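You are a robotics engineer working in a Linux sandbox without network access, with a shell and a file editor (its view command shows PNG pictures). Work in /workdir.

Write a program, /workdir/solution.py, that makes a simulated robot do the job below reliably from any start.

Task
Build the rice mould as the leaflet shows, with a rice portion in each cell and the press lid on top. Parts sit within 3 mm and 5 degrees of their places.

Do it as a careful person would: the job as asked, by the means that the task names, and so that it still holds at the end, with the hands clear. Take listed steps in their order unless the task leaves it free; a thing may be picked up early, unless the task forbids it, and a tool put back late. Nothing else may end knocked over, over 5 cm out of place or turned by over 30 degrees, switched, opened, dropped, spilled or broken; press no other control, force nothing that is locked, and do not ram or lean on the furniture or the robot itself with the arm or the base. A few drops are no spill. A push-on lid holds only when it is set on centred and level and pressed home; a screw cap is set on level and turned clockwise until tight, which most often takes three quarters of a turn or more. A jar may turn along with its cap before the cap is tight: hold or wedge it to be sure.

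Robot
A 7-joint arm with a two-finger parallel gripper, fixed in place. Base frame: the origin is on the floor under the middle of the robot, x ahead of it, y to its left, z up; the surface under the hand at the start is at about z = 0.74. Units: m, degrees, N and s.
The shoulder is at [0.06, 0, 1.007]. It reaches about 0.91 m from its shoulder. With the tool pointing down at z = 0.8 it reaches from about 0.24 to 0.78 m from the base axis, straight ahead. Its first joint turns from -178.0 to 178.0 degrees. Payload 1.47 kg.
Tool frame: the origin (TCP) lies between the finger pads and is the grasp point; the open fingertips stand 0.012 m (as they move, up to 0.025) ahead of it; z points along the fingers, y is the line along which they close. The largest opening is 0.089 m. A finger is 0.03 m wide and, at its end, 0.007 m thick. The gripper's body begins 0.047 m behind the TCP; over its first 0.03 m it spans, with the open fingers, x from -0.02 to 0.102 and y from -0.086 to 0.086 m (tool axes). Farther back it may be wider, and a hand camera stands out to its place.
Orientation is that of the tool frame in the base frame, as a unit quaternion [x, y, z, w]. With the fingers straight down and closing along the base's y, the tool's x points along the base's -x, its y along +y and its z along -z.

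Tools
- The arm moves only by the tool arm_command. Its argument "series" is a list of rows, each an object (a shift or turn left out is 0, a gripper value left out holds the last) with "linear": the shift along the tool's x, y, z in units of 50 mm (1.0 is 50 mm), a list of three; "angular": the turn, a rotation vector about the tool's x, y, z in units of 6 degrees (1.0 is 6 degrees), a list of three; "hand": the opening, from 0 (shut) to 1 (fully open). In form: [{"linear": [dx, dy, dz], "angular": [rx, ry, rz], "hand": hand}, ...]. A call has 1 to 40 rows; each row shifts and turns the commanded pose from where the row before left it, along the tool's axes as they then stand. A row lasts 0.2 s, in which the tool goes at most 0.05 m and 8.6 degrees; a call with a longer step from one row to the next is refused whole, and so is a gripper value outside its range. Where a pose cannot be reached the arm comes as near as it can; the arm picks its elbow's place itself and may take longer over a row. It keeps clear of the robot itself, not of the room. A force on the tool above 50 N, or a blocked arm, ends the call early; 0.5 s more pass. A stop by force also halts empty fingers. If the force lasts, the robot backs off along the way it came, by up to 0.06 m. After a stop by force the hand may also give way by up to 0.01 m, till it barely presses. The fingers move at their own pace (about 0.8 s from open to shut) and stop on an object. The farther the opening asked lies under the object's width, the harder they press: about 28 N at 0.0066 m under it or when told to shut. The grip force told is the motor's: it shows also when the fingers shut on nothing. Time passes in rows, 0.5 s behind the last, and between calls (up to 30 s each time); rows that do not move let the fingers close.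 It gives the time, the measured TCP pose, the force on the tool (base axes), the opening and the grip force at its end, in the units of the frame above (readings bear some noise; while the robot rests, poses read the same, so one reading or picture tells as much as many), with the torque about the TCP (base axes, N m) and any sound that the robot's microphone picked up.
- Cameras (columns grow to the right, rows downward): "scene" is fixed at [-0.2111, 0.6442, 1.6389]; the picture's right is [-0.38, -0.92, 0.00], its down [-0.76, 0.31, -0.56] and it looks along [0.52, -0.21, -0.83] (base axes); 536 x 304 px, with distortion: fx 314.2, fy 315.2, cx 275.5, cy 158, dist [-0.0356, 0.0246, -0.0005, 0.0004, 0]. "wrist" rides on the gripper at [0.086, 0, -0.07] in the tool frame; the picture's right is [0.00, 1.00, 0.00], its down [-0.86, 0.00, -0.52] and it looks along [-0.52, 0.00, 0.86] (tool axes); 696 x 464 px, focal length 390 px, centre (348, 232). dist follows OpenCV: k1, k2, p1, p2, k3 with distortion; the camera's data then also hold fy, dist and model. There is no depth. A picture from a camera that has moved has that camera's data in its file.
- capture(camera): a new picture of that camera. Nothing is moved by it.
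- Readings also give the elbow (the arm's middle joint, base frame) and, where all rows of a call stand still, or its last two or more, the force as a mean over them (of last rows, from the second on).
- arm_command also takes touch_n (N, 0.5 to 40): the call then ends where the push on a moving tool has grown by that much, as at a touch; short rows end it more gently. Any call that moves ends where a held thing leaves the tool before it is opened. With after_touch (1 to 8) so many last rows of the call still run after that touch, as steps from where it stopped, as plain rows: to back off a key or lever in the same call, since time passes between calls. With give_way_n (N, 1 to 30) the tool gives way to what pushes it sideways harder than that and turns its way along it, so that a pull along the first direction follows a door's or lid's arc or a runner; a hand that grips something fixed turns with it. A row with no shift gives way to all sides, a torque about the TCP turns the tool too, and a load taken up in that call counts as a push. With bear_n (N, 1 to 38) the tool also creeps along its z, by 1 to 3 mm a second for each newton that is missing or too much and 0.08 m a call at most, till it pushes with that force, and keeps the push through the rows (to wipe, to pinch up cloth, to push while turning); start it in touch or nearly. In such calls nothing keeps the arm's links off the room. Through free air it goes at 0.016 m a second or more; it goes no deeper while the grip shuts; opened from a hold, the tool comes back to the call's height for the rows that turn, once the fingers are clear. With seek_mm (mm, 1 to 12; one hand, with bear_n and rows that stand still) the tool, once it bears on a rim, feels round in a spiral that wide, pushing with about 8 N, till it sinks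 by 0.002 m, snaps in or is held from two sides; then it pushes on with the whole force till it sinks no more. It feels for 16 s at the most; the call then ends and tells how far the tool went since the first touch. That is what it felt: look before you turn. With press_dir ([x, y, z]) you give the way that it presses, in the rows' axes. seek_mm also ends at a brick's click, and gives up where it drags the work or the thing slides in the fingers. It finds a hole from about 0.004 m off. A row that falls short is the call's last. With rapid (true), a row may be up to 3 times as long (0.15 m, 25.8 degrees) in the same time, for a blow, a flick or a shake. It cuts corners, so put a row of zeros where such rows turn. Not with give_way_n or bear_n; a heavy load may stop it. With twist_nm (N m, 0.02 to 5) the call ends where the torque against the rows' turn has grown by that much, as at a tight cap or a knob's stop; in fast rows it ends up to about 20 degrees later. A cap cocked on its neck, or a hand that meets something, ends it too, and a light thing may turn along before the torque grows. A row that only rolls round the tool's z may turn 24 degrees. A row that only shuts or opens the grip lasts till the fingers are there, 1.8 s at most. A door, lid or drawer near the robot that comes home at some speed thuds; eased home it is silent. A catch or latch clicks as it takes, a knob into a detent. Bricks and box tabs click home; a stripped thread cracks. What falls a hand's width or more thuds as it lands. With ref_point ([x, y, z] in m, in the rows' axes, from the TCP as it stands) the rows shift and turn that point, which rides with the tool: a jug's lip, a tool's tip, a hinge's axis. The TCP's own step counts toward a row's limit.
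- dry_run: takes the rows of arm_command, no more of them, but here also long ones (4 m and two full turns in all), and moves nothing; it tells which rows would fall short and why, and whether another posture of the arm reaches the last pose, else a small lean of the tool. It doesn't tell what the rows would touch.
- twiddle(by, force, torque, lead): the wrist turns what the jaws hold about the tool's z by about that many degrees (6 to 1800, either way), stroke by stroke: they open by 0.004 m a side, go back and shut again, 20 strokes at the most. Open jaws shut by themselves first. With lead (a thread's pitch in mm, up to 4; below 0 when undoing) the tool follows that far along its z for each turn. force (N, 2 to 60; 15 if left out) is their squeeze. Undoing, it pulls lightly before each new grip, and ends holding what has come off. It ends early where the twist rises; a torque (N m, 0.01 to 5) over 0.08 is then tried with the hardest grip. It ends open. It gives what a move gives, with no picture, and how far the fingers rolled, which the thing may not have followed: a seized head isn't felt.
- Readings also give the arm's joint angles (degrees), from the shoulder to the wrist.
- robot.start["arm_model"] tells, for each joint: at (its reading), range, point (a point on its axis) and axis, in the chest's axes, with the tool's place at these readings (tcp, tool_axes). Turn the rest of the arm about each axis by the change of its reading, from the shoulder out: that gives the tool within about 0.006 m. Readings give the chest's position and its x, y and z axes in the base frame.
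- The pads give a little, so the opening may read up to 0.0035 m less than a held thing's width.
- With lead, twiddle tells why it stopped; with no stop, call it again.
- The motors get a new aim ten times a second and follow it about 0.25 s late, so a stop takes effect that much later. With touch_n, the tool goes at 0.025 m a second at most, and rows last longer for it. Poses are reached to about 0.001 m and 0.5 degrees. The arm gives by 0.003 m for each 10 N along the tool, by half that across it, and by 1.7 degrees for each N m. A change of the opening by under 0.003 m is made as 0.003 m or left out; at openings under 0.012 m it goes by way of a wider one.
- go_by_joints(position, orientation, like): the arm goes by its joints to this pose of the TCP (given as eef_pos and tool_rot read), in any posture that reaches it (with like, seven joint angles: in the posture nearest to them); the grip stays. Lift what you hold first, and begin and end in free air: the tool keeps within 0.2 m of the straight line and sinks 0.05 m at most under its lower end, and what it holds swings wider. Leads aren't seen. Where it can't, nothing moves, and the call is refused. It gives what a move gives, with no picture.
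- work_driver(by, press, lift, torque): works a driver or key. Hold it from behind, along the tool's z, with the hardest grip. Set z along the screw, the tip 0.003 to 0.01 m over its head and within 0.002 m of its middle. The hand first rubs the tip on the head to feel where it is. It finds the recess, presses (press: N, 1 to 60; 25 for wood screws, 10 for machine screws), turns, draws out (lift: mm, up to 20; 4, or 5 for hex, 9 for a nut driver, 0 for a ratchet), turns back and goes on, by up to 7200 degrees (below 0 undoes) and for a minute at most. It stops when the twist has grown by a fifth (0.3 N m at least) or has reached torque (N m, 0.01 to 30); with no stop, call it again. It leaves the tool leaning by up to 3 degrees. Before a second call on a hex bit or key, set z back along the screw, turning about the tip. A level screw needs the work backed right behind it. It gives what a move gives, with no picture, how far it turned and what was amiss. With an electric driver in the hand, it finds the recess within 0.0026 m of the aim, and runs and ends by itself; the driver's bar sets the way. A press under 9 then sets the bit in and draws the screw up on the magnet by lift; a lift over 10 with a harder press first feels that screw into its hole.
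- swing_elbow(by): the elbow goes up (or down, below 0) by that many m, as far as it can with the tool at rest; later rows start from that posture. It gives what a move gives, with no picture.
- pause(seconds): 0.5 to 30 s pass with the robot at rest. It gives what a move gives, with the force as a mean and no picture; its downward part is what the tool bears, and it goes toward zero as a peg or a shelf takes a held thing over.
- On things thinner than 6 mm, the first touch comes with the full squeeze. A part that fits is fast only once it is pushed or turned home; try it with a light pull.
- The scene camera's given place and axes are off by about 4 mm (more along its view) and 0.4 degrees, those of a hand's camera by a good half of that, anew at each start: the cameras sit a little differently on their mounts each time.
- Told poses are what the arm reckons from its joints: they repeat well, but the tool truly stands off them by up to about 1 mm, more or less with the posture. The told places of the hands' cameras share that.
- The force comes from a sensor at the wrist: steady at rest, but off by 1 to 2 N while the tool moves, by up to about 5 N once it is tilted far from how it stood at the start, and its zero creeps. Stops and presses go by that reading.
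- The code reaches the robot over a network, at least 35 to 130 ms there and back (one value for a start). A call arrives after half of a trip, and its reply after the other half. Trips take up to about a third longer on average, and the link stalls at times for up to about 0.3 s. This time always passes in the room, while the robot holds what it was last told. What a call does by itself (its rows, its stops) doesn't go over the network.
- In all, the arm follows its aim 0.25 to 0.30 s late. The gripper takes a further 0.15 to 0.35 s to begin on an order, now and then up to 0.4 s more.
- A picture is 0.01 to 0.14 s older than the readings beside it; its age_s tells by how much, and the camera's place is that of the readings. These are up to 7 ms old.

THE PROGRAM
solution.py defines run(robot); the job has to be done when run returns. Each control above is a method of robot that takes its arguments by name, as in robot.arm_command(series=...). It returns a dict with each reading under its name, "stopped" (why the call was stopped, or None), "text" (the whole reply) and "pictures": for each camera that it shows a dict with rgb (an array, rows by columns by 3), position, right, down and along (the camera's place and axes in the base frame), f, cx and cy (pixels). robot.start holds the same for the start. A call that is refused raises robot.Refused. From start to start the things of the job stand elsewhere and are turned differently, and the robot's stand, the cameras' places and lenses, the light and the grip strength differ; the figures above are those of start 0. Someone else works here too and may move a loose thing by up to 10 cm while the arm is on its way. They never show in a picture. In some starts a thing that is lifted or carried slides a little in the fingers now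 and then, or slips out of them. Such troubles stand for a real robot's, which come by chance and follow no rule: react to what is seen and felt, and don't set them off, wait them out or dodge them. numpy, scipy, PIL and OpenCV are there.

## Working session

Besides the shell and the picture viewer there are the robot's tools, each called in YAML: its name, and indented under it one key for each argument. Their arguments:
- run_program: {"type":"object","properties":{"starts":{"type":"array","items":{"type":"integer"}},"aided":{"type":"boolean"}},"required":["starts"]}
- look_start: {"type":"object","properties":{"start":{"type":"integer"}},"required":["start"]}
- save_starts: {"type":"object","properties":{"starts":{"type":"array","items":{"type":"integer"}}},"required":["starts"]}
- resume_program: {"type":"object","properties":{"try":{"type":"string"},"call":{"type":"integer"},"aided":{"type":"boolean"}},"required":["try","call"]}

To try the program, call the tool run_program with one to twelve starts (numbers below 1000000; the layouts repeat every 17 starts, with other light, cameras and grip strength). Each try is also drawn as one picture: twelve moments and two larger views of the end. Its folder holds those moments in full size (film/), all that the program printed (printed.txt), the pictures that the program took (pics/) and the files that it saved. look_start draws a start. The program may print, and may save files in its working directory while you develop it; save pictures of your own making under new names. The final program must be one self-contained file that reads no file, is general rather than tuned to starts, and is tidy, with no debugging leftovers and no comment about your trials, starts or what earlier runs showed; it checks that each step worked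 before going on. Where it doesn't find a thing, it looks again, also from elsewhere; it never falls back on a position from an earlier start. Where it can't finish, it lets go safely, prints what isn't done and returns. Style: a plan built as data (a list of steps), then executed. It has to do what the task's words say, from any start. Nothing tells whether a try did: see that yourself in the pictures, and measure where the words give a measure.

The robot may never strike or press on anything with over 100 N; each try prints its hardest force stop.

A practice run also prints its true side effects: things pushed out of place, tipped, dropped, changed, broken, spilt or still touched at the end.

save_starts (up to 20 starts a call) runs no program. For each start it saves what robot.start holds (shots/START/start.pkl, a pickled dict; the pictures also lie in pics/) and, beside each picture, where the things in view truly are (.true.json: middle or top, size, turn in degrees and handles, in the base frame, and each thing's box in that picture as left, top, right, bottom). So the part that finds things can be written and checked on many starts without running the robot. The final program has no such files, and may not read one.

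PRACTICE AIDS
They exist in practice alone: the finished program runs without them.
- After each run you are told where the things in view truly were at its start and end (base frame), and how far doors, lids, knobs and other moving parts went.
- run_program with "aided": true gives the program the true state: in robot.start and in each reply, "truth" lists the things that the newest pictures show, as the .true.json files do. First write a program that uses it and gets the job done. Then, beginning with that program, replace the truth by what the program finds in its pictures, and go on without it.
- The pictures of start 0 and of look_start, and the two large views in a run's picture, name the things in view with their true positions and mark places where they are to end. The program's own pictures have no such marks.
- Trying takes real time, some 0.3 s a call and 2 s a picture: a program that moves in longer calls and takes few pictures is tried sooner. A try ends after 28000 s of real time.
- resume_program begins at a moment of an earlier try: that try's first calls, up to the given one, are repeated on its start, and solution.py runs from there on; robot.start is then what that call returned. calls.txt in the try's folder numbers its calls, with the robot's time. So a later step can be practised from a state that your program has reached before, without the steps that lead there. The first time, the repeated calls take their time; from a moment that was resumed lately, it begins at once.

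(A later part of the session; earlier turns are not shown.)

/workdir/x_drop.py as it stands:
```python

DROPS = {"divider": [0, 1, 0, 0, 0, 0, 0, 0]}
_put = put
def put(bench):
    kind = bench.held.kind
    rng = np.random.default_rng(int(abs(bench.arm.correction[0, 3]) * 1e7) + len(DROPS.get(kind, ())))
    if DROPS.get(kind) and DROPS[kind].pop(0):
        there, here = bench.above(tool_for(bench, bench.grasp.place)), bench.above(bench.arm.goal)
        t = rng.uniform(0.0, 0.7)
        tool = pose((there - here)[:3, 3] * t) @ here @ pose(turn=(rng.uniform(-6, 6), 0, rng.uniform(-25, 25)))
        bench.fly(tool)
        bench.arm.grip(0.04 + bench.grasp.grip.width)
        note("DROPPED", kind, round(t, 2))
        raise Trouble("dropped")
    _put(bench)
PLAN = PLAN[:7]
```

run_program:
  starts: [51,56,58,61,62]
  aided: true

```text
start 51: the program ran to its end; ended at 301 s after 160 calls; force stops 0; side effects: none; picture: runs/022_start51/film.png
truly, at the start (base frame, m): mould base middle [0.353, 0.315, 0.753], turned -56.0 degrees; slotted wall middle [0.33, 0.713, 0.765], turned -55.0 degrees; slotted wall middle [0.261, 0.631, 0.765], turned 149.0 degrees; divider middle [0.121, 0.64, 0.772], turned -46.0 degrees; divider middle [0.146, 0.614, 0.772], turned -46.0 degrees; divider middle [0.171, 0.588, 0.772], turned -46.0 degrees; divider middle [0.196, 0.562, 0.772], turned -46.0 degrees; divider middle [0.221, 0.536, 0.772], turned -46.0 degrees; divider middle [0.246, 0.51, 0.772], turned -46.0 degrees; rice portion middle [0.645, 0.139, 0.76], turned -18.0 degrees; rice portion middle [0.711, 0.117, 0.76], turned -18.0 degrees; rice portion middle [0.778, 0.096, 0.76], turned -18.0 degrees; rice portion middle [0.703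, 0.206, 0.76], turned -18.0 degrees; rice portion middle [0.77, 0.185, 0.76], turned -18.0 degrees; press lid middle [0.536, 0.483, 0.764], turned 118.0 degrees; red tray middle [0.724, 0.156, 0.745], turned -18.0 degrees
truly, at the end (base frame, m): mould base middle [0.353, 0.315, 0.753], turned -56.0 degrees; slotted wall middle [0.382, 0.334, 0.781], turned -56.0 degrees; slotted wall middle [0.324, 0.296, 0.781], turned -56.0 degrees; divider middle [0.122, 0.639, 0.772], turned -46.0 degrees; divider middle [0.147, 0.613, 0.772], turned -46.0 degrees; divider middle [0.172, 0.587, 0.772], turned -46.0 degrees; divider middle [0.196, 0.561, 0.772], turned -46.0 degrees; divider middle [0.222, 0.535, 0.772], turned -46.0 degrees; divider middle [0.417, 0.22, 0.786], turned -57.0 degrees; rice portion middle [0.645, 0.139, 0.76], turned -18.0 degrees; rice portion middle [0.778, 0.096, 0.76], turned -18.0 degrees; rice portion middle [0.703, 0.206, 0.76], turned -18.0 degrees; rice portion middle [0.77, 0.185, 0.76], turned -18.0 degrees; press lid middle [0.536, 0.483, 0.764], turned 118.0 degrees; red tray middle [0.724, 0.156, 0.745], turned -18.0 degrees; divider rack middle [0.184, 0.574, 0.751], turned -46.0 degrees

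start 56: the program ran to its end; ended at 161 s after 109 calls; force stops 0; side effects: none; picture: runs/022_start56/film.png
truly, at the start (base frame, m): mould base middle [0.46, 0.059, 0.753], turned -94.0 degrees; slotted wall middle [0.593, 0.335, 0.765], turned -87.0 degrees; slotted wall middle [0.659, 0.336, 0.765], turned 76.0 degrees; divider middle [0.348, 0.458, 0.772], turned -82.0 degrees; divider middle [0.353, 0.422, 0.772], turned -82.0 degrees; divider middle [0.358, 0.386, 0.772], turned -82.0 degrees; divider middle [0.363, 0.351, 0.772], turned -82.0 degrees; divider middle [0.368, 0.315, 0.772], turned -82.0 degrees; divider middle [0.373, 0.279, 0.772], turned -82.0 degrees; rice portion middle [0.389, -0.196, 0.76], turned -87.0 degrees; rice portion middle [0.393, -0.266, 0.76], turned -87.0 degrees; rice portion middle [0.396, -0.336, 0.76], turned -87.0 degrees; rice portion middle [0.473, -0.227, 0.76], turned -87.0 degrees; rice portion middle [0.476, -0.297, 0.76], turned -87.0 degrees; press lid middle [0.616, -0.055, 0.764], turned -79.0 degrees; divider rack middle [0.36, 0.369, 0.751], turned -82.0 degrees
truly, at the end (base frame, m): mould base middle [0.46, 0.059, 0.753], turned -94.0 degrees; slotted wall middle [0.495, 0.056, 0.781], turned -94.0 degrees; slotted wall middle [0.425, 0.061, 0.781], turned 86.0 degrees; divider middle [0.348, 0.458, 0.772], turned -82.0 degrees; divider middle [0.353, 0.422, 0.772], turned -82.0 degrees; divider middle [0.358, 0.387, 0.772], turned -82.0 degrees; divider middle [0.363, 0.351, 0.772], turned -82.0 degrees; divider middle [0.368, 0.315, 0.772], turned -82.0 degrees; divider middle [0.452, -0.056, 0.786], turned -94.0 degrees; rice portion middle [0.389, -0.196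, 0.76], turned -87.0 degrees; rice portion middle [0.393, -0.266, 0.76], turned -87.0 degrees; rice portion middle [0.396, -0.336, 0.76], turned -87.0 degrees; rice portion middle [0.473, -0.227, 0.76], turned -87.0 degrees; rice portion middle [0.476, -0.297, 0.76], turned -87.0 degrees; press lid middle [0.616, -0.055, 0.764], turned -79.0 degrees; red tray middle [0.434, -0.264, 0.745], turned -87.0 degrees

start 58: the program ran to its end; ended at 215 s after 119 calls; force stops 0; side effects: none; picture: runs/022_start58/film.png
truly, at the start (base frame, m): mould base middle [0.59, 0.057, 0.753], turned 12.0 degrees; slotted wall middle [0.632, 0.408, 0.765], turned -84.0 degrees; slotted wall middle [0.587, 0.359, 0.765], turned 92.0 degrees; divider middle [0.509, 0.46, 0.772], turned -107.0 degrees; divider middle [0.498, 0.425, 0.772], turned -107.0 degrees; divider middle [0.488, 0.391, 0.772], turned -107.0 degrees; divider middle [0.477, 0.356, 0.772], turned -107.0 degrees; divider middle [0.466, 0.322, 0.772], turned -107.0 degrees; divider middle [0.455, 0.288, 0.772], turned -107.0 degrees; rice portion middle [0.516, -0.163, 0.76], turned -63.0 degrees; rice portion middle [0.547, -0.226, 0.76], turned -63.0 degrees; rice portion middle [0.578, -0.289, 0.76], turned -63.0 degrees; rice portion middle [0.605, -0.158, 0.76], turned -63.0 degrees; rice portion middle [0.636, -0.221, 0.76], turned -63.0 degrees; press lid middle [0.723, 0.342, 0.764], turned 84.0 degrees; divider rack middle [0.482, 0.374, 0.751], turned -107.0 degrees
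truly, at the end (base frame, m): mould base middle [0.59, 0.057, 0.753], turned 12.0 degrees; slotted wall middle [0.583, 0.091, 0.781], turned 12.0 degrees; slotted wall middle [0.597, 0.023, 0.781], turned -168.0 degrees; divider middle [0.509, 0.459, 0.772], turned -107.0 degrees; divider middle [0.498, 0.425, 0.772], turned -107.0 degrees; divider middle [0.487, 0.39, 0.772], turned -107.0 degrees; divider middle [0.477, 0.356, 0.772], turned -107.0 degrees; divider middle [0.466, 0.322, 0.772], turned -107.0 degrees; divider middle [0.478, 0.034, 0.786], turned -169.0 degrees; rice portion middle [0.516, -0.163, 0.76], turned -63.0 degrees; rice portion middle [0.547, -0.226, 0.76], turned -63.0 degrees; rice portion middle [0.578, -0.289, 0.76], turned -63.0 degrees; rice portion middle [0.605, -0.158, 0.76], turned -63.0 degrees; rice portion middle [0.636, -0.221, 0.76], turned -63.0 degrees; press lid middle [0.723, 0.342, 0.764], turned 84.0 degrees; red tray middle [0.584, -0.208, 0.745], turned -63.0 degrees

start 61: the program ran to its end; ended at 184 s after 122 calls; force stops 0; side effects: none; picture: runs/022_start61/film.png
truly, at the start (base frame, m): mould base middle [0.526, -0.09, 0.753], turned -50.0 degrees; slotted wall middle [0.766, 0.162, 0.765], turned -93.0 degrees; slotted wall middle [0.718, 0.193, 0.765], turned 88.0 degrees; divider middle [0.512, 0.285, 0.772], turned -61.0 degrees; divider middle [0.53, 0.253, 0.772], turned -61.0 degrees; divider middle [0.548, 0.222, 0.772], turned -61.0 degrees; divider middle [0.565, 0.19, 0.772], turned -61.0 degrees; divider middle [0.583, 0.159, 0.772], turned -61.0 degrees; divider middle [0.601, 0.128, 0.772], turned -61.0 degrees; rice portion middle [0.555, -0.38,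 0.76], turned -74.0 degrees; rice portion middle [0.575, -0.448, 0.76], turned -74.0 degrees; rice portion middle [0.594, -0.515, 0.76], turned -74.0 degrees; rice portion middle [0.644, -0.391, 0.76], turned -74.0 degrees; rice portion middle [0.663, -0.458, 0.76], turned -74.0 degrees; press lid middle [0.815, -0.126, 0.764], turned -101.0 degrees
truly, at the end (base frame, m): mould base middle [0.526, -0.09, 0.753], turned -50.0 degrees; slotted wall middle [0.5, -0.113, 0.781], turned 130.0 degrees; slotted wall middle [0.553, -0.068, 0.781], turned -50.0 degrees; divider middle [0.512, 0.285, 0.772], turned -61.0 degrees; divider middle [0.601, -0.178, 0.786], turned -49.0 degrees; divider middle [0.547, 0.222, 0.772], turned -61.0 degrees; divider middle [0.565, 0.191, 0.772], turned -61.0 degrees; divider middle [0.583, 0.159, 0.772], turned -61.0 degrees; divider middle [0.6, 0.128, 0.772], turned -61.0 degrees; rice portion middle [0.555, -0.38, 0.76], turned -74.0 degrees; rice portion middle [0.575, -0.448, 0.76], turned -74.0 degrees; rice portion middle [0.594, -0.515, 0.76], turned -74.0 degrees; rice portion middle [0.644, -0.391, 0.76], turned -74.0 degrees; rice portion middle [0.663, -0.458, 0.76], turned -74.0 degrees; press lid middle [0.815, -0.126, 0.764], turned -101.0 degrees; red tray middle [0.614, -0.436, 0.745], turned -74.0 degrees

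start 62: the program ran to its end; ended at 236 s after 104 calls; force stops 0; side effects: none; picture: runs/022_start62/film.png
truly, at the start (base frame, m): mould base middle [0.487, -0.025, 0.753], turned -175.0 degrees; slotted wall middle [0.708, 0.245, 0.765], turned -85.0 degrees; slotted wall middle [0.654, 0.198, 0.765], turned 85.0 degrees; divider middle [0.554, 0.3, 0.772], turned -107.0 degrees; divider middle [0.544, 0.266, 0.772], turned -107.0 degrees; divider middle [0.533, 0.231, 0.772], turned -107.0 degrees; divider middle [0.523, 0.197, 0.772], turned -107.0 degrees; divider middle [0.513, 0.162, 0.772], turned -107.0 degrees; divider middle [0.503, 0.128, 0.772], turned -107.0 degrees; rice portion middle [0.588, -0.328, 0.76], turned -92.0 degrees; rice portion middle [0.586, -0.398, 0.76], turned -92.0 degrees; rice portion middle [0.584, -0.468, 0.76], turned -92.0 degrees; rice portion middle [0.669, -0.365, 0.76], turned -92.0 degrees; rice portion middle [0.667, -0.435, 0.76], turned -92.0 degrees; press lid middle [0.751, -0.095, 0.764], turned -111.0 degrees
truly, at the end (base frame, m): mould base middle [0.487, -0.025, 0.753], turned -175.0 degrees; slotted wall middle [0.49, -0.059, 0.781], turned -175.0 degrees; slotted wall middle [0.589, 0.153, 0.76], turned 77.0 degrees; divider middle [0.554, 0.3, 0.772], turned -106.0 degrees; divider middle [0.543, 0.266, 0.772], turned -106.0 degrees; divider middle [0.533, 0.231, 0.772], turned -106.0 degrees; divider middle [0.523, 0.197, 0.772], turned -106.0 degrees; divider middle [0.513, 0.162, 0.772], turned -106.0 degrees; divider middle [0.503, 0.128, 0.772], turned -106.0 degrees; rice portion middle [0.588, -0.328, 0.76], turned -92.0 degrees; rice portion middle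 [0.586, -0.398, 0.76], turned -92.0 degrees; rice portion middle [0.584, -0.468, 0.76], turned -92.0 degrees; rice portion middle [0.669, -0.365, 0.76], turned -92.0 degrees; rice portion middle [0.667, -0.435, 0.76], turned -92.0 degrees; press lid middle [0.751, -0.095, 0.764], turned -111.0 degrees
```

```bash
cd /workdir; for d in runs/022_start*; do echo "--- $d"; sed -n '/DROPPED/,$p' $d/printed.txt | grep -vE '^(wall|divider)|track|inhand|hold q|held|placed' | cut -c1-170 | head -22; done
```

```text
--- runs/022_start51
  56.2 DROPPED wall 0.23
  56.2 TROUBLE dropped
  56.2 LOST wall [275.25 557.48 886.11 | 5.49 18.90 157.70]
  67.3 survey {'wall': [1.0, (0.9, 'flat wall')]}
  67.3   TRUTH [('wall', [0.33, 0.713, 0.765], -55.0, 0), ('wall', [0.304, 0.578, 0.746], 128.0, 90)]
  67.3 grasp wall r 0.380 0.07 18 35 0.033 0.012
  67.3 grasp flat_wall r 0.628 0.06 0 0 0.01 0.05
  67.3   ledge base [0.00 51.00 12.00 | 0.00 0.00 0.00]
  92.8   confirm 0.94 1 [0.53 -0.18 0.00 | 0.00 0.00 -0.04] T(-0.6 0.5 0.0 yaw -0 tilt 90)
  99.8   grip 0.0499 28.4 [0.2, 0.3, 0.6] [-0.07 -0.25 0.65 | -0.00 0.26 0.25]
 107.0   ledge moved [-0.32 -0.13 0.00 | 0.00 0.00 -0.01]
 116.7 grasp wall r 0.380 0.07 18 35 0.033 0.012
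 138.2   confirm 1.00 2 [0.31 -0.60 0.00 | 0.00 0.00 0.10] T(-0.6 -0.4 0.0 yaw -0 tilt 90)
 144.8   grip 0.0216 28.0 [-1.0, -2.0, 10.7] [-0.32 3.85 -1.64 | -1.02 -0.11 0.78]
 161.5   seat 0 [-2.05 0.58 -6.78 | -0.03 -0.31 -0.06] [0.2, -0.6, 0.4] [0.09, 0.09, 0.04]
 168.8   seat 0.0015 [0.00 0.00 -0.40 | -0.23 0.07 -0.09] [0.0, -0.2, 1.6] [-0.06, 0.07, 0.08]
 174.1   check 1.00 [-0.21 0.14 0.90 | 0.01 -0.21 0.12]
 174.1 == wall 2
 174.1 grasp wall r 0.762 0 12 5 0.033 0.012
 181.4   confirm 0.99 1 [-0.15 0.75 0.00 | 0.00 0.00 -0.01] T(-0.1 -0.2 0.0 yaw -0 tilt 0)
 187.2   grip 0.012 27.8 [-0.2, 0.8, 0.7] [-0.18 0.16 -0.01 | -0.08 -0.05 -0.02]
 190.6 LOST wall [324.03 699.84 886.54 | 4.67 -2.36 -54.76]
--- runs/022_start56
  92.8 DROPPED wall 0.39
  92.8 TROUBLE dropped
  92.8 LOST wall [565.21 229.06 885.95 | -11.60 -9.50 74.29]
  97.0 survey {'wall': [1.0]}
  97.0   TRUTH [('wall', [0.495, 0.056, 0.781], -94.0, 0), ('wall', [0.587, 0.239, 0.765], 78.0, 0)]
  97.0 grasp wall r 0.578 0 0 0 0.033 0.012
 102.3   confirm 0.93 0 [1.16 -0.11 0.00 | 0.00 0.00 0.02] T(0.0 -0.4 0.0 yaw 0 tilt 0)
 107.5   grip 0.012 27.9 [0.0, 0.0, 0.3] [0.04 0.22 -0.16 | -0.11 -0.23 0.02]
 118.9   seat 0 [0.25 0.09 -9.47 | 0.09 0.02 0.12] [0.3, 0.0, -1.2] [0.0, 0.04, 0.01]
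 126.0   seat 0.0015 [0.31 0.08 -0.57 | 0.09 0.02 0.12] [0.4, 0.2, -1.0] [-0.02, 0.05, 0.01]
 130.6   check 1.00 [0.34 0.40 0.73 | -0.00 0.25 -0.08]
 130.6 == divider 1
 130.6 grasp divider r 0.416 0 0 0 0.025 0.004
 136.5   confirm 0.94 [-1.61487262e-03  0.00000000e+00 -3.63913940e-08] [-0.00 -1.55 -0.02 | 0.16 -0.00 0.42] T(-0.9 0.2 0.0 yaw -1 tilt 0)
 142.0   grip 0.004 25.6 [0.4, 0.1, 0.3] [0.08 -0.39 0.38 | -0.06 -0.13 -0.08]
 155.6   seat 0 [0.64 0.09 -0.67 | 0.01 0.11 -0.09] [0.5, -0.3, 0.7] [0.05, 0.06, 0.01]
 160.5   check 1.00 [0.00 0.48 2.01 | 0.00 0.00 0.04]
END                                                                                                                                                                       
--- runs/022_start58
  54.5 DROPPED wall 0.3
  54.5 TROUBLE dropped
  54.5 LOST wall [583.09 278.62 884.57 | -11.32 -11.32 102.02]
  59.5 survey {'wall': [(0.89, 'flat wall'), 0.81]}
  59.5   TRUTH [('wall', [0.632, 0.408, 0.765], -84.0, 0), ('wall', [0.578, 0.275, 0.746], 94.0, 90)]
  59.5 grasp wall r 0.391 -0.02 -30 45 0.033 0.012
  59.5 grasp flat_wall r 0.586 0 0 0 0.01 0.05
  59.5   ledge base [-143.00 0.00 12.00 | 0.00 0.00 90.00]
  91.0   confirm 0.95 2 [0.19 -0.86 0.00 | 0.00 0.00 -0.02] T(-1.4 0.0 0.0 yaw -0 tilt 90)
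  96.8   grip 0.0499 28.3 [-0.2, -0.5, 0.1] [0.30 -0.30 0.58 | 0.00 -0.00 0.06]
 103.9   ledge moved [0.00 1.24 0.00 | 0.00 0.00 0.07]
 114.3 grasp wall r 0.391 0.1 0 35 0.033 0.012
 130.6   confirm 0.81 1 [1.34 -1.20 0.00 | 0.00 0.00 0.34] T(-2.4 -0.0 0.0 yaw -1 tilt 90)
 136.4   grip 0.0132 28.1 [-12.1, -1.6, 14.3] [-0.55 -5.90 1.72 | 1.40 -0.10 -1.38]
 150.1   seat 0 [-0.12 0.10 -0.59 | -0.07 -0.09 0.01] [-0.1, 0.0, 0.9] [-0.07, 0.09, -0.07]
 154.8   check 1.00 [-0.09 -0.26 2.18 | -0.00 0.72 0.10]
 154.8 == wall 2
 154.8 grasp wall r 0.702 0 0 0 0.033 0.012
 161.3   confirm 1.00 2 [-0.13 0.47 0.00 | 0.00 0.00 0.01] T(0.8 0.9 0.0 yaw -1 tilt 0)
 166.7   grip 0.0121 28.0 [-0.2, 0.2, 0.2] [-0.14 0.34 0.04 | -0.16 -0.01 0.05]
 181.7   seat 0 [0.84 0.16 -0.90 | -0.00 -0.13 -0.07] [-0.1, 0.2, -0.5] [0.01, -0.21, 0.0]
 186.6   check 1.00 [0.90 0.27 0.80 | 0.00 -0.16 0.07]
--- runs/022_start61
  56.6 DROPPED wall 0.39
  56.6 TROUBLE dropped
  56.6 LOST wall [656.14 92.23 885.63 | 10.65 10.40 76.02]
  62.3 survey {'wall': [(0.86, 'flat wall'), 0.8]}
  62.3   TRUTH [('wall', [0.766, 0.162, 0.765], -93.0, 0), ('wall', [0.679, 0.086, 0.746], 62.0, 90)]
  62.3 grasp wall r 0.374 0 0 35 0.033 0.012
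  62.3 grasp flat_wall r 0.625 0 0 0 0.01 0.05
  62.3   ledge base [143.00 -0.00 12.00 | -0.00 -0.00 -90.00]
  70.2   confirm 0.86 2 [1.27 -0.29 0.00 | 0.00 0.00 -0.17] T(-1.4 -0.1 0.0 yaw 0 tilt 90)
  76.0   grip 0.05 27.2 [-0.4, 0.2, 0.2] [-0.15 -0.29 0.16 | 0.02 -0.26 0.07]
  81.5   ledge moved [-0.00 -0.72 0.00 | 0.00 0.00 0.02]
  90.8 grasp wall r 0.374 0 0 35 0.033 0.012
  96.4   confirm 0.91 2 [-1.04 -0.11 0.00 | 0.00 0.00 -0.04] T(-0.2 -0.5 0.0 yaw -0 tilt 90)
 101.6   grip 0.0216 27.4 [-2.8, -0.1, 11.5] [0.65 3.73 -2.62 | -1.46 -0.11 0.26]
 114.7   seat 0 [0.04 -0.12 -0.16 | -0.16 -0.12 0.03] [-0.4, -0.2, -0.4] [-0.06, -0.12, 0.01]
 119.3   check 1.00 [0.05 0.09 0.26 | 0.00 0.11 -0.16]
 119.3 == wall 2
 119.3 grasp wall r 0.724 0 6 0 0.033 0.012
 124.5   confirm 1.00 2 [-0.08 0.13 0.00 | 0.00 0.00 -0.14] T(-0.2 1.3 0.0 yaw 0 tilt 0)
 129.7   grip 0.012 27.9 [-0.1, 0.0, 0.0] [0.00 -0.50 -0.39 | 0.31 -0.17 -0.11]
 147.4   seat 0 [-0.24 -0.09 -0.81 | 0.01 0.04 -0.11] [-0.1, -0.4, -1.3] [0.05, -0.01, 0.01]
 152.1   check 1.00 [-0.05 -0.37 0.04 | 0.00 0.02 -0.02]
--- runs/022_start62
  54.4 DROPPED wall 0.27
  54.4 TROUBLE dropped
  54.4 LOST wall [607.36 148.08 885.55 | -11.08 -10.34 78.95]
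  65.3 survey {'wall': [0.98, (0.86, 'flat wall')]}
  65.3   TRUTH [('wall', [0.708, 0.245, 0.765], -85.0, 0), ('wall', [0.589, 0.153, 0.76], 77.0, 92)]
  65.3 grasp wall r 0.288 -0.1 -30 55 0.033 0.012
  65.3 grasp wall r 0.424 -0.04 0 35 0.033 0.012
  65.3 grasp wall r 0.439 0 0 35 0.033 0.012
  65.3 grasp wall r 0.682 0 0 40 0.027 0.012
  65.3 grasp wall r 0.736 0 -30 50 0.033 0.012
  65.3 grasp wall r 0.693 0 0 0 0.033 0.012
 100.8   confirm 0.99 1 [-0.97 0.69 0.00 | 0.00 0.00 -0.05] T(0.3 -0.6 0.0 yaw 0 tilt 0)
 106.4   grip 0.0119 27.3 [-0.1, 0.1, 0.4] [0.58 -0.47 0.21 | -0.08 -0.08 0.02]
 121.4   seat 0 [0.52 0.19 -0.46 | -0.00 0.08 -0.05] [0.1, 0.1, -0.7] [-0.07, 0.02, -0.02]
 126.2   check 0.99 [-0.56 0.12 0.74 | 0.00 0.06 0.13]
 126.2 == wall 2
 126.2 grasp wall r 0.424 -0.07 0 35 0.033 0.012
 126.2 grasp wall r 0.682 0 0 40 0.027 0.012
 126.2 grasp wall r 0.736 0 -30 50 0.021 0.012
 138.8 survey {'wall': [(0.87, 'flat wall')]}
 138.8 TROUBLE no wall can be found and taken
 138.8 grasp wall r 0.424 -0.07 0 35 0.033 0.012
```

```bash
cd /workdir; cat core.py x_drop.py > solution.py
```

```text
(no output)
```

run_program:
  starts: [51,53,57,58,64,65]
  aided: true

```text
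start 51: the program ran to its end; ended at 257 s after 166 calls; force stops 0; side effects: none; picture: runs/023_start51/film.png
truly, at the start (base frame, m): mould base middle [0.353, 0.315, 0.753], turned -56.0 degrees; slotted wall middle [0.33, 0.713, 0.765], turned -55.0 degrees; slotted wall middle [0.261, 0.631, 0.765], turned 149.0 degrees; divider middle [0.121, 0.64, 0.772], turned -46.0 degrees; divider middle [0.146, 0.614, 0.772], turned -46.0 degrees; divider middle [0.171, 0.588, 0.772], turned -46.0 degrees; divider middle [0.196, 0.562, 0.772], turned -46.0 degrees; divider middle [0.221, 0.536, 0.772], turned -46.0 degrees; divider middle [0.246, 0.51, 0.772], turned -46.0 degrees; rice portion middle [0.645, 0.139, 0.76], turned -18.0 degrees; rice portion middle [0.711, 0.117, 0.76], turned -18.0 degrees; rice portion middle [0.778, 0.096, 0.76], turned -18.0 degrees; rice portion middle [0.703, 0.206, 0.76], turned -18.0 degrees; rice portion middle [0.77, 0.185, 0.76], turned -18.0 degrees; press lid middle [0.536, 0.483, 0.764], turned 118.0 degrees; red tray middle [0.724, 0.156, 0.745], turned -18.0 degrees
truly, at the end (base frame, m): mould base middle [0.353, 0.315, 0.753], turned -56.0 degrees; slotted wall middle [0.382, 0.334, 0.781], turned -56.0 degrees; slotted wall middle [0.324, 0.295, 0.781], turned 124.0 degrees; divider middle [0.122, 0.638, 0.772], turned -46.0 degrees; divider middle [0.147, 0.612, 0.772], turned -46.0 degrees; divider middle [0.172, 0.587, 0.772], turned -46.0 degrees; divider middle [0.366, 0.295, 0.786], turned -56.0 degrees; divider middle [0.289, 0.41, 0.786], turned 124.0 degrees; divider middle [0.418, 0.219, 0.786], turned -56.0 degrees; rice portion middle [0.711, 0.117, 0.76], turned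 -18.0 degrees; rice portion middle [0.778, 0.096, 0.76], turned -18.0 degrees; rice portion middle [0.703, 0.206, 0.76], turned -18.0 degrees; rice portion middle [0.77, 0.185, 0.76], turned -18.0 degrees; press lid middle [0.536, 0.483, 0.764], turned 118.0 degrees; divider rack middle [0.185, 0.574, 0.751], turned -46.0 degrees; red tray middle [0.724, 0.156, 0.745], turned -18.0 degrees

start 53: the program ran to its end; ended at 252 s after 175 calls; force stops 0; side effects: none; picture: runs/023_start53/film.png
truly, at the start (base frame, m): mould base middle [0.534, -0.006, 0.753], turned -73.0 degrees; slotted wall middle [0.775, 0.32, 0.765], turned -91.0 degrees; slotted wall middle [0.66, 0.345, 0.765], turned 85.0 degrees; divider middle [0.561, 0.385, 0.772], turned -101.0 degrees; divider middle [0.554, 0.35, 0.772], turned -101.0 degrees; divider middle [0.547, 0.315, 0.772], turned -101.0 degrees; divider middle [0.54, 0.279, 0.772], turned -101.0 degrees; divider middle [0.533, 0.244, 0.772], turned -101.0 degrees; divider middle [0.526, 0.209, 0.772], turned -101.0 degrees; rice portion middle [0.538, -0.263, 0.76], turned -114.0 degrees; rice portion middle [0.51, -0.327, 0.76], turned -114.0 degrees; rice portion middle [0.481, -0.391, 0.76], turned -114.0 degrees; rice portion middle [0.599, -0.328, 0.76], turned -114.0 degrees; rice portion middle [0.57, -0.392, 0.76], turned -114.0 degrees; press lid middle [0.75, 0.013, 0.764], turned -103.0 degrees; divider rack middle [0.543, 0.297, 0.751], turned -101.0 degrees
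truly, at the end (base frame, m): mould base middle [0.534, -0.006, 0.753], turned -73.0 degrees; slotted wall middle [0.5, -0.015, 0.781], turned 107.0 degrees; slotted wall middle [0.567, 0.005, 0.781], turned -73.0 degrees; divider middle [0.56, 0.385, 0.772], turned -101.0 degrees; divider middle [0.553, 0.349, 0.772], turned -101.0 degrees; divider middle [0.547, 0.314, 0.772], turned -101.0 degrees; divider middle [0.54, -0.027, 0.786], turned -72.0 degrees; divider middle [0.5, 0.105, 0.786], turned 107.0 degrees; divider middle [0.568, -0.115, 0.786], turned -73.0 degrees; rice portion middle [0.538, -0.263, 0.76], turned -114.0 degrees; rice portion middle [0.51, -0.327, 0.76], turned -114.0 degrees; rice portion middle [0.481, -0.391, 0.76], turned -114.0 degrees; press lid middle [0.75, 0.013, 0.764], turned -103.0 degrees; red tray middle [0.547, -0.344, 0.745], turned -114.0 degrees; divider rack middle [0.543, 0.296, 0.751], turned -101.0 degrees; mould leaflet middle [0.965, 0.108, 0.873], turned -93.0 degrees

start 57: the program ran to its end; ended at 373 s after 234 calls; force stops 0; side effects: none; picture: runs/023_start57/film.png
truly, at the start (base frame, m): mould base middle [0.534, 0.026, 0.753], turned -22.0 degrees; slotted wall middle [0.853, 0.356, 0.765], turned -112.0 degrees; slotted wall middle [0.735, 0.375, 0.765], turned 89.0 degrees; divider middle [0.602, 0.425, 0.772], turned -127.0 degrees; divider middle [0.58, 0.396, 0.772], turned -127.0 degrees; divider middle [0.559, 0.367, 0.772], turned -127.0 degrees; divider middle [0.538, 0.338, 0.772], turned -127.0 degrees; divider middle [0.516, 0.309, 0.772], turned -127.0 degrees; divider middle [0.495, 0.28, 0.772], turned -127.0 degrees; rice portion middle [0.667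, -0.174, 0.76], turned -110.0 degrees; rice portion middle [0.642, -0.24, 0.76], turned -110.0 degrees; rice portion middle [0.618, -0.305, 0.76], turned -110.0 degrees; rice portion middle [0.731, -0.235, 0.76], turned -110.0 degrees; rice portion middle [0.707, -0.301, 0.76], turned -110.0 degrees; press lid middle [0.785, 0.081, 0.764], turned -82.0 degrees
truly, at the end (base frame, m): mould base middle [0.534, 0.026, 0.753], turned -22.0 degrees; slotted wall middle [0.522, -0.007, 0.781], turned 158.0 degrees; slotted wall middle [0.548, 0.059, 0.781], turned 158.0 degrees; divider middle [0.602, 0.424, 0.772], turned -127.0 degrees; divider middle [0.58, 0.395, 0.772], turned -127.0 degrees; divider middle [0.559, 0.366, 0.772], turned -127.0 degrees; divider middle [0.556, 0.016, 0.786], turned -22.0 degrees; divider middle [0.428, 0.07, 0.786], turned 159.0 degrees; divider middle [0.641, -0.018, 0.786], turned -22.0 degrees; rice portion middle [0.667, -0.174, 0.76], turned -110.0 degrees; rice portion middle [0.618, -0.305, 0.76], turned -110.0 degrees; rice portion middle [0.731, -0.235, 0.76], turned -110.0 degrees; rice portion middle [0.707, -0.301, 0.76], turned -110.0 degrees; press lid middle [0.785, 0.081, 0.764], turned -82.0 degrees; red tray middle [0.681, -0.254, 0.745], turned -110.0 degrees; divider rack middle [0.548, 0.352, 0.751], turned -127.0 degrees

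start 58: the program ran to its end; ended at 257 s after 168 calls; force stops 0; side effects: none; picture: runs/023_start58/film.png
truly, at the start (base frame, m): mould base middle [0.59, 0.057, 0.753], turned 12.0 degrees; slotted wall middle [0.632, 0.408, 0.765], turned -84.0 degrees; slotted wall middle [0.587, 0.359, 0.765], turned 92.0 degrees; divider middle [0.509, 0.46, 0.772], turned -107.0 degrees; divider middle [0.498, 0.425, 0.772], turned -107.0 degrees; divider middle [0.488, 0.391, 0.772], turned -107.0 degrees; divider middle [0.477, 0.356, 0.772], turned -107.0 degrees; divider middle [0.466, 0.322, 0.772], turned -107.0 degrees; divider middle [0.455, 0.288, 0.772], turned -107.0 degrees; rice portion middle [0.516, -0.163, 0.76], turned -63.0 degrees; rice portion middle [0.547, -0.226, 0.76], turned -63.0 degrees; rice portion middle [0.578, -0.289, 0.76], turned -63.0 degrees; rice portion middle [0.605, -0.158, 0.76], turned -63.0 degrees; rice portion middle [0.636, -0.221, 0.76], turned -63.0 degrees; press lid middle [0.723, 0.342, 0.764], turned 84.0 degrees; divider rack middle [0.482, 0.374, 0.751], turned -107.0 degrees
truly, at the end (base frame, m): mould base middle [0.59, 0.057, 0.753], turned 12.0 degrees; slotted wall middle [0.597, 0.022, 0.781], turned -168.0 degrees; slotted wall middle [0.582, 0.091, 0.781], turned 12.0 degrees; divider middle [0.508, 0.458, 0.772], turned -106.0 degrees; divider middle [0.497, 0.423, 0.772], turned -106.0 degrees; divider middle [0.487, 0.389, 0.772], turned -107.0 degrees; divider middle [0.567, 0.052, 0.786], turned -168.0 degrees; divider middle [0.701, 0.081, 0.786], turned -168.0 degrees; divider middle [0.477, 0.033, 0.786], turned -168.0 degrees; rice portion middle [0.516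, -0.163, 0.76], turned -63.0 degrees; rice portion middle [0.547, -0.226, 0.76], turned -63.0 degrees; rice portion middle [0.578, -0.289, 0.76], turned -63.0 degrees; rice portion middle [0.605, -0.158, 0.76], turned -63.0 degrees; rice portion middle [0.636, -0.221, 0.76], turned -63.0 degrees; press lid middle [0.723, 0.342, 0.764], turned 84.0 degrees; red tray middle [0.584, -0.208, 0.745], turned -63.0 degrees

start 64: the program ran to its end; ended at 328 s after 221 calls; force stops 0; side effects: md divider on the floor; picture: runs/023_start64/film.png
truly, at the start (base frame, m): mould base middle [0.585, 0.058, 0.753], turned -92.0 degrees; slotted wall middle [0.738, 0.395, 0.765], turned -61.0 degrees; slotted wall middle [0.627, 0.375, 0.765], turned 85.0 degrees; divider middle [0.512, 0.432, 0.772], turned -79.0 degrees; divider middle [0.518, 0.396, 0.772], turned -79.0 degrees; divider middle [0.525, 0.361, 0.772], turned -79.0 degrees; divider middle [0.532, 0.325, 0.772], turned -79.0 degrees; divider middle [0.538, 0.29, 0.772], turned -79.0 degrees; divider middle [0.545, 0.255, 0.772], turned -79.0 degrees; rice portion middle [0.494, -0.222, 0.76], turned -81.0 degrees; rice portion middle [0.505, -0.291, 0.76], turned -81.0 degrees; rice portion middle [0.515, -0.36, 0.76], turned -81.0 degrees; rice portion middle [0.581, -0.244, 0.76], turned -81.0 degrees; rice portion middle [0.591, -0.313, 0.76], turned -81.0 degrees; press lid middle [0.739, 0.005, 0.764], turned -100.0 degrees; divider rack middle [0.528, 0.343, 0.751], turned -79.0 degrees
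truly, at the end (base frame, m): mould base middle [0.585, 0.058, 0.753], turned -92.0 degrees; slotted wall middle [0.62, 0.056, 0.781], turned -92.0 degrees; slotted wall middle [0.55, 0.059, 0.781], turned 88.0 degrees; divider middle [0.511, 0.432, 0.772], turned -79.0 degrees; divider middle [0.518, 0.396, 0.772], turned -79.0 degrees; divider middle [0.585, 0.035, 0.786], turned -92.0 degrees; divider middle [0.589, 0.172, 0.786], turned -92.0 degrees; divider middle [0.581, -0.057, 0.786], turned -92.0 degrees; rice portion middle [0.494, -0.222, 0.76], turned -81.0 degrees; rice portion middle [0.505, -0.291, 0.76], turned -81.0 degrees; rice portion middle [0.515, -0.36, 0.76], turned -81.0 degrees; rice portion middle [0.581, -0.244, 0.76], turned -81.0 degrees; rice portion middle [0.591, -0.313, 0.76], turned -81.0 degrees; press lid middle [0.739, 0.005, 0.764], turned -100.0 degrees; divider rack middle [0.528, 0.343, 0.751], turned -79.0 degrees; red tray middle [0.545, -0.285, 0.745], turned -81.0 degrees

start 65: the program ran to its end; ended at 382 s after 254 calls; force stops 0; side effects: none; picture: runs/023_start65/film.png
truly, at the start (base frame, m): mould base middle [0.6, -0.054, 0.753], turned -79.0 degrees; slotted wall middle [0.741, 0.18, 0.765], turned -98.0 degrees; slotted wall middle [0.636, 0.293, 0.765], turned 86.0 degrees; divider middle [0.538, 0.347, 0.772], turned -87.0 degrees; divider middle [0.54, 0.311, 0.772], turned -87.0 degrees; divider middle [0.542, 0.275, 0.772], turned -87.0 degrees; divider middle [0.544, 0.239, 0.772], turned -87.0 degrees; divider middle [0.546, 0.203, 0.772], turned -87.0 degrees; divider middle [0.548, 0.167, 0.772], turned -87.0 degrees; rice portion middle [0.551, -0.314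, 0.76], turned -93.0 degrees; rice portion middle [0.548, -0.384, 0.76], turned -93.0 degrees; rice portion middle [0.544, -0.454, 0.76], turned -93.0 degrees; rice portion middle [0.631, -0.353, 0.76], turned -93.0 degrees; rice portion middle [0.628, -0.422, 0.76], turned -93.0 degrees; press lid middle [0.758, -0.096, 0.764], turned -93.0 degrees; red tray middle [0.589, -0.386, 0.745], turned -93.0 degrees
truly, at the end (base frame, m): mould base middle [0.6, -0.054, 0.753], turned -79.0 degrees; slotted wall middle [0.565, -0.061, 0.781], turned 101.0 degrees; slotted wall middle [0.635, -0.047, 0.781], turned -79.0 degrees; divider middle [0.543, 0.326, 0.772], turned -90.0 degrees; divider middle [0.543, 0.289, 0.772], turned -90.0 degrees; divider middle [0.605, -0.077, 0.786], turned -78.0 degrees; divider middle [0.517, 0.229, 0.764], turned 127.0 degrees; divider middle [0.577, 0.059, 0.786], turned -79.0 degrees; divider middle [0.622, -0.166, 0.786], turned -80.0 degrees; rice portion middle [0.551, -0.314, 0.76], turned -93.0 degrees; rice portion middle [0.548, -0.384, 0.76], turned -93.0 degrees; rice portion middle [0.544, -0.454, 0.76], turned -93.0 degrees; press lid middle [0.758, -0.096, 0.764], turned -93.0 degrees; red tray middle [0.589, -0.386, 0.745], turned -93.0 degrees; divider rack middle [0.543, 0.236, 0.751], turned -90.0 degrees; mould leaflet middle [0.975, -0.021, 0.873], turned -96.0 degrees
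```

```bash
cd /workdir; for d in runs/023_start*; do echo "--- $d"; sed -n '/DROPPED/,/== divider 3/p' $d/printed.txt | grep -vE '^(wall|divider)|track|inhand|hold q|held|TRUTH|dropped|stray 0|stray 1' | cut -c1-150 | head -22; done
```

```text
--- runs/023_start51
 150.7 DROPPED divider 0.0
 150.7 LOST divider [222.07 535.37 876.12 | 0.00 -0.14 -124.56]
 167.6   in rack 4 of 5
 167.6   stray at [239.34 523.19 766.00 | 0.00 0.00 54.77]
 167.6 grasp divider r 0.521 0 0 35 0.02 0.004
 167.6 grasp flat_divider r 0.553 0 0 0 0.0035 0.04
 167.6   ledge rack [-70.00 35.00 4.00 | 0.00 0.00 0.00]
 172.9   confirm 0.85 2 [-0.17 -0.24 0.00 | 0.00 0.00 0.28] T(-0.2 0.4 0.0 yaw -29 tilt 90)
 178.3   floor [-0.16 -0.28 2.17 | 0.15 -0.05 -0.14] 0.0021902941176470576 [0.1, 0.4, 0.8]
 181.2   grip 0.04 27.7 [0.2, 0.6, 2.5] [-0.09 -0.70 -0.31 | 0.26 0.00 -0.14]
 187.0   ledge moved [-0.27 -0.12 0.00 | 0.00 0.00 -0.08]
 196.9 grasp divider r 0.521 0 0 35 0.02 0.004
 203.4   confirm 0.99 2 [-0.15 -0.70 0.00 | 0.00 0.00 0.07] T(-0.2 0.7 0.0 yaw -15 tilt 90)
 208.6   grip 0.0096 27.8 [-0.6, -2.2, 9.0] [0.69 4.24 -2.13 | -1.09 -0.09 0.04]
 222.2   seat 0 [-0.13 -0.10 -4.51 | -0.08 -0.14 0.06] [0.6, 0.7, 0.5] [-0.07, 0.02, 0.0]
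 227.2   check 1.00 [0.00 -0.06 1.56 | 0.00 0.00 0.18]
 227.2   placed T(-0.2 0.3 0.0 yaw 0 tilt 180)
 227.2 == divider 3
--- runs/023_start53
 139.8 DROPPED divider 0.7
 139.8 LOST divider [509.04 146.76 876.21 | -0.17 -1.19 168.75]
 156.0   in rack 4 of 5
 170.5   stray at [401.36 150.27 744.00 | 0.00 0.00 -3.67]
 170.5 grasp divider r 0.495 0 0 35 0.02 0.004
 170.5 grasp flat_divider r 0.373 0 0 0 0.0035 0.04
 170.5   ledge rack [-70.00 35.00 4.00 | 0.00 0.00 0.00]
 175.1   confirm 1.00 2 [0.49 0.15 0.00 | 0.00 0.00 -0.06] T(0.2 -0.4 0.0 yaw -0 tilt 90)
 180.1   floor [0.61 0.17 2.08 | 0.00 0.11 0.17] 0.0021902941176470576 [0.8, 0.6, 1.1]
 182.7   grip 0.04 27.1 [0.2, 0.5, 3.6] [0.83 0.46 -0.41 | 0.00 0.11 0.17]
 188.0   ledge moved [-0.13 -0.60 0.00 | 0.00 0.00 -0.24]
 197.1 grasp divider r 0.495 0 0 35 0.02 0.004
 202.6   confirm 1.00 2 [0.12 -0.48 0.00 | 0.00 0.00 0.25] T(0.2 0.0 0.0 yaw -14 tilt 90)
 207.9   grip 0.0092 27.9 [-1.9, -1.1, 10.9] [1.04 5.42 -1.99 | -1.09 0.07 0.29]
 221.2   seat 0 [0.59 -0.37 -1.17 | -0.14 0.10 0.13] [0.4, 0.1, 0.8] [-0.01, 0.02, 0.0]
 225.7   check 0.90 [0.00 -0.52 2.09 | 0.00 0.00 -0.23]
 225.7   placed T(-0.4 -0.5 0.0 yaw -0 tilt 0)
 225.7 == divider 3
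--- runs/023_start57
 222.1 DROPPED divider 0.13
 222.1 LOST divider [503.81 276.98 876.05 | 0.83 2.48 118.80]
 239.7   in rack 4 of 5
 239.7   stray at [522.44 285.50 766.00 | 0.00 0.00 -64.46]
 239.7 grasp divider r 0.501 0 0 40 0.02 0.004
 239.7 grasp flat_divider r 0.543 0 0 0 0.0035 0.04
 239.7   ledge rack [-105.00 0.00 4.00 | 0.00 0.00 90.00]
 245.6   confirm 0.99 2 [0.04 0.16 0.00 | 0.00 0.00 0.58] T(-0.2 0.6 0.0 yaw -33 tilt 90)
 250.9   floor [-0.63 0.46 3.20 | -0.00 0.00 0.13] 0.0021902941176470576 [0.2, 0.1, 1.0]
 253.6   grip 0.04 27.8 [0.6, 0.2, 2.9] [-0.54 0.51 -0.71 | -0.10 0.06 0.13]
 255.8 LOST flat divider [523.04 285.64 841.00 | 0.24 -0.00 -64.01]
 270.1   in rack 4 of 5
 284.7   stray at [391.43 193.10 744.00 | 0.00 0.00 92.60]
 284.7 grasp divider r 0.501 0 0 40 0.02 0.004
 284.7 grasp flat_divider r 0.383 0 0 0 0.0035 0.04
 284.7   ledge rack [-105.00 0.00 4.00 | 0.00 0.00 90.00]
 289.8   confirm 1.00 2 [0.12 -0.07 0.00 | 0.00 0.00 -0.01] T(0.8 -0.5 0.0 yaw 45 tilt 90)
 294.9   floor [-0.54 -0.13 2.82 | 0.08 0.08 0.08] 0.0021902941176470576 [0.4, -0.1, 1.2]
 297.6   grip 0.04 27.6 [1.1, 0.1, 2.8] [-0.16 0.29 -0.61 | 0.08 0.08 0.08]
 313.2 grasp divider r 0.501 0 0 40 0.02 0.004
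 319.2   confirm 0.96 2 [-0.28 0.66 0.00 | 0.00 0.00 -0.18] T(-0.2 -1.6 0.0 yaw 0 tilt 90)
 324.6   grip 0.0097 28.1 [-1.8, -1.0, 8.4] [0.24 -4.49 -2.11 | 1.06 -0.21 -0.09]
--- runs/023_start58
 143.8 DROPPED divider 0.43
 143.8 LOST divider [566.46 219.27 875.98 | 0.31 0.94 151.40]
 161.2   in rack 4 of 5
 161.2   stray at [566.94 220.72 759.73 | 28.35 111.21 111.13]
 161.2 grasp divider r 0.553 0 0 0 0.025 0.004
 166.0   confirm 0.87 1 [10.06 -9.08 0.00 | -0.00 -0.00 -4.57] T(-12.1 8.4 -0.4 yaw -0 tilt 0)
 171.4   grip 0.004 25.8 [0.0, 0.1, -0.1] [0.11 -0.10 0.29 | 0.20 -0.22 0.16]
 185.8   seat 0 [2.43 -0.15 -6.18 | 0.08 0.09 -0.12] [-0.7, 0.3, 0.5] [-0.1, -0.07, 0.0]
 193.0   seat 0.0015 [2.23 -0.20 -6.38 | -0.12 -0.34 0.13] [-0.1, -0.7, 1.1] [-0.12, -0.03, 0.0]
 205.6   seat 0.003 [1.41 0.75 -5.98 | -0.19 0.30 0.13] [0.7, -0.9, 0.0] [-0.1, 0.02, -0.01]
 210.1   check 0.98 [-0.00 0.12 -1.16 | 0.00 0.00 -0.32]
 210.1   placed T(-2.7 -0.1 0.0 yaw -0 tilt 0)
 210.1 == divider 3
--- runs/023_start64
 147.1 DROPPED divider 0.34
 147.1 LOST divider [556.40 251.35 875.71 | -0.33 2.48 -163.41]
 163.3   in rack 4 of 5
 163.3   stray at [520.56 261.38 766.00 | 0.00 0.00 8.83]
 163.3 grasp divider r 0.522 0 0 35 0.02 0.004
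 163.3 grasp flat_divider r 0.529 0 0 0 0.0035 0.04
 163.3   ledge rack [-70.00 35.00 4.00 | 0.00 0.00 0.00]
 168.2   confirm 1.00 2 [0.49 -0.18 0.00 | 0.00 0.00 -0.17] T(-1.1 -0.1 0.0 yaw 67 tilt 90)
 173.2   floor [0.09 0.33 2.09 | 0.11 0.01 -0.29] 0.0021902941176470576 [0.1, -0.2, 0.6]
 176.0   grip 0.0402 27.2 [0.4, -0.3, 2.7] [0.29 0.36 -0.81 | 0.00 0.00 -0.06]
 180.7 SWING STOPPED [0.5075, 0.2682, 0.8767] []
 180.7 LOST flat divider [507.83 268.80 856.41 | 0.00 -0.13 100.71]
 195.4   in rack 4 of 5
 217.7   stray at [694.99 314.71 744.00 | 0.00 0.00 118.29]
 217.7 grasp divider r 0.522 0 0 35 0.02 0.004
 217.7 grasp flat_divider r 0.709 0 0 0 0.0035 0.04
 217.7   ledge rack [-70.00 35.00 4.00 | 0.00 0.00 0.00]
 225.4   confirm 1.00 2 [-0.13 0.33 0.00 | 0.00 0.00 -0.21] T(-0.0 0.9 0.0 yaw -36 tilt 90)
 231.4   floor [-0.23 -0.19 1.68 | 0.02 0.26 -0.33] 0.0021902941176470576 [0.0, 0.0, 1.0]
 234.0   grip 0.0402 27.7 [0.5, -0.2, 2.7] [-0.14 -0.14 -0.41 | -0.02 0.41 -0.33]
 240.1 SWING STOPPED [0.5278, 0.2699, 0.8741] []
 240.1 LOST flat divider [528.19 270.48 853.82 | 0.27 -0.00 -114.40]
--- runs/023_start65
 139.5 DROPPED divider 0.0
 139.5 LOST divider [545.79 202.73 876.28 | -0.18 3.23 179.63]
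 155.7   in rack 4 of 5
 155.7   stray at [550.59 210.29 766.00 | -0.00 -0.00 -176.94]
 155.7 grasp divider r 0.488 0 0 40 0.02 0.004
 155.7 grasp flat_divider r 0.534 0.015 6 0 0.007 0.066
 155.7   ledge rack [-70.00 35.00 4.00 | 0.00 0.00 0.00]
 162.3   confirm 0.99 2 [0.26 -0.47 0.00 | 0.00 0.00 -0.07] T(-1.7 -0.2 0.0 yaw -20 tilt 90)
 167.1   floor [-0.06 0.12 1.09 | -0.16 -0.17 0.07] 0.004402167182662538 [-0.2, -0.1, 1.1]
 170.1   grip 0.0 18.8 [-3.3, -1.2, 12.1] [1.19 1.74 -7.82 | -0.41 0.24 -0.03]
 171.0 LOST flat divider [550.34 210.45 798.45 | -0.01 0.25 -177.08]
 186.0   in rack 4 of 5
 186.0   stray at [579.33 213.42 766.00 | -0.00 -0.00 -175.88]
 186.0 grasp divider r 0.487 0 0 40 0.02 0.004
 186.0 grasp flat_divider r 0.562 0.015 6 0 0.007 0.066
 186.0   ledge rack [-70.00 35.00 4.00 | 0.00 0.00 0.00]
 192.7   confirm 0.95 2 [0.26 -0.36 0.00 | 0.00 0.00 -0.29] T(-1.0 -0.2 0.0 yaw -68 tilt 90)
 198.0   floor [-0.53 0.64 1.25 | 0.30 -0.15 -0.13] 0.004402167182662538 [0.1, 0.1, 0.7]
 200.6   grip 0.0 18.8 [-2.2, -0.3, 11.8] [1.66 1.92 -7.97 | -0.44 0.23 -0.24]
 201.4 LOST flat divider [578.86 213.23 797.53 | -0.05 0.13 -176.02]
 216.4   in rack 4 of 5
 216.4   stray at [604.86 218.68 756.18 | -37.46 -1.03 -172.92]
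```

```bash
cd /workdir; sed -n '/216.4/,$p' runs/023_start65/printed.txt | grep -vE '^(wall|divider)|track|inhand|hold q|held|dropped|stray 0|stray 1' | cut -c1-260 | head -32
```

```text
 216.4   in rack 4 of 5
 216.4   stray at [604.86 218.68 756.18 | -37.46 -1.03 -172.92]
 216.4   TRUTH [('ider', [0.538, 0.347, 0.772], -87.0, 0), ('ider', [0.54, 0.311, 0.772], -87.0, 0), ('ider', [0.542, 0.275, 0.772], -87.0, 0), ('ider', [0.544, 0.241, 0.772], -87.0, 8), ('ider', [0.605, 0.219, 0.755], 3.0, 90), ('ider', [0.622, -0.166, 0.786]
 216.4 grasp divider r 0.488 0 0 40 0.02 0.004
 216.4 grasp flat_divider r 0.587 0.015 0 0 0.0035 0.04
 216.4   ledge rack [-70.00 35.00 4.00 | 0.00 0.00 0.00]
 222.8   confirm 0.91 2 [1.43 -0.03 0.00 | -0.00 -0.00 0.48] T(-2.1 -0.3 1.0 yaw 89 tilt 90)
 227.8   floor [0.67 0.08 1.44 | 0.01 0.08 0.10] 0.0021902941176470576 [0.2, 0.0, 0.7]
 230.2   grip 0.0036 22.4 [0.2, 2.3, 7.4] [-1.02 -2.07 -5.25 | 0.12 0.19 0.08]
 231.2 LOST flat divider [603.61 218.50 787.69 | -37.27 -1.06 -172.58]
 250.4 survey {'rack': [0.83]}
 265.4   in rack 3 of 5
 265.4   stray at [606.18 208.45 756.44 | -30.84 5.92 -153.27]
 265.4   TRUTH [('ider', [0.542, 0.328, 0.772], -89.0, 0), ('ider', [0.543, 0.291, 0.772], -89.0, 0), ('ider', [0.543, 0.258, 0.772], -89.0, 8), ('ider', [0.517, 0.231, 0.764], 122.0, 90), ('ider', [0.606, 0.208, 0.755], 1.0, 82), ('ider', [0.622, -0.166, 0.78
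 265.4 grasp divider r 0.478 0 0 45 0.025 0.004
 265.4 grasp flat_divider r 0.585 0 0 0 0.0035 0.04
 265.4   ledge rack [-70.00 35.00 4.00 | 0.00 0.00 0.00]
 272.3   confirm 0.97 2 [1.12 -0.68 0.00 | 0.00 -0.00 0.41] T(-1.3 1.2 0.6 yaw 65 tilt 82)
 277.6   floor [1.40 0.21 2.15 | -0.17 -0.06 0.08] 0.0021902941176470576 [0.5, 0.0, 0.9]
 280.1   grip 0.04 24.9 [-0.1, -0.1, 2.2] [0.27 -0.17 -0.95 | -0.22 0.06 -0.01]
 286.9   ledge moved [0.54 0.05 0.00 | 0.00 0.00 -0.04]
 296.0 grasp divider r 0.478 0 0 45 0.025 0.004
 302.4   confirm 0.99 2 [-0.33 -0.77 0.00 | 0.00 0.00 -0.02] T(0.8 -0.6 0.0 yaw -10 tilt 90)
 307.8   grip 0.0125 24.5 [-3.6, -2.1, 10.7] [0.34 5.28 -3.43 | -0.98 0.12 0.20]
 321.2   seat 0 [0.25 -0.48 -4.16 | -0.11 0.10 0.05] [-0.3, -0.4, 1.1] [0.05, -0.02, 0.0]
 325.5   check 0.90 [0.00 0.16 2.14 | 0.00 0.00 0.17]
 325.5   placed T(-0.8 0.4 0.0 yaw -0 tilt 0)
 325.5 == divider 3
 325.5 grasp divider r 0.545 0 0 0 0.025 0.004
 329.9   confirm 0.72 [-2.38842563e-03  0.00000000e+00 -5.21276100e-08] [-0.00 -0.68 0.02 | 0.56 -0.04 -1.39] T(0.9 -2.1 0.0 yaw 2 tilt 8)
 336.1   grip 0.0039 22.3 [-0.7, 1.0, 1.9] [0.02 -0.09 0.48 | -0.01 0.03 -0.10]
 347.7   seat 0 [0.22 0.31 -6.39 | -0.11 0.10 -0.24] [-0.3, -0.4, 0.7] [0.06, 0.0, 0.0]
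```

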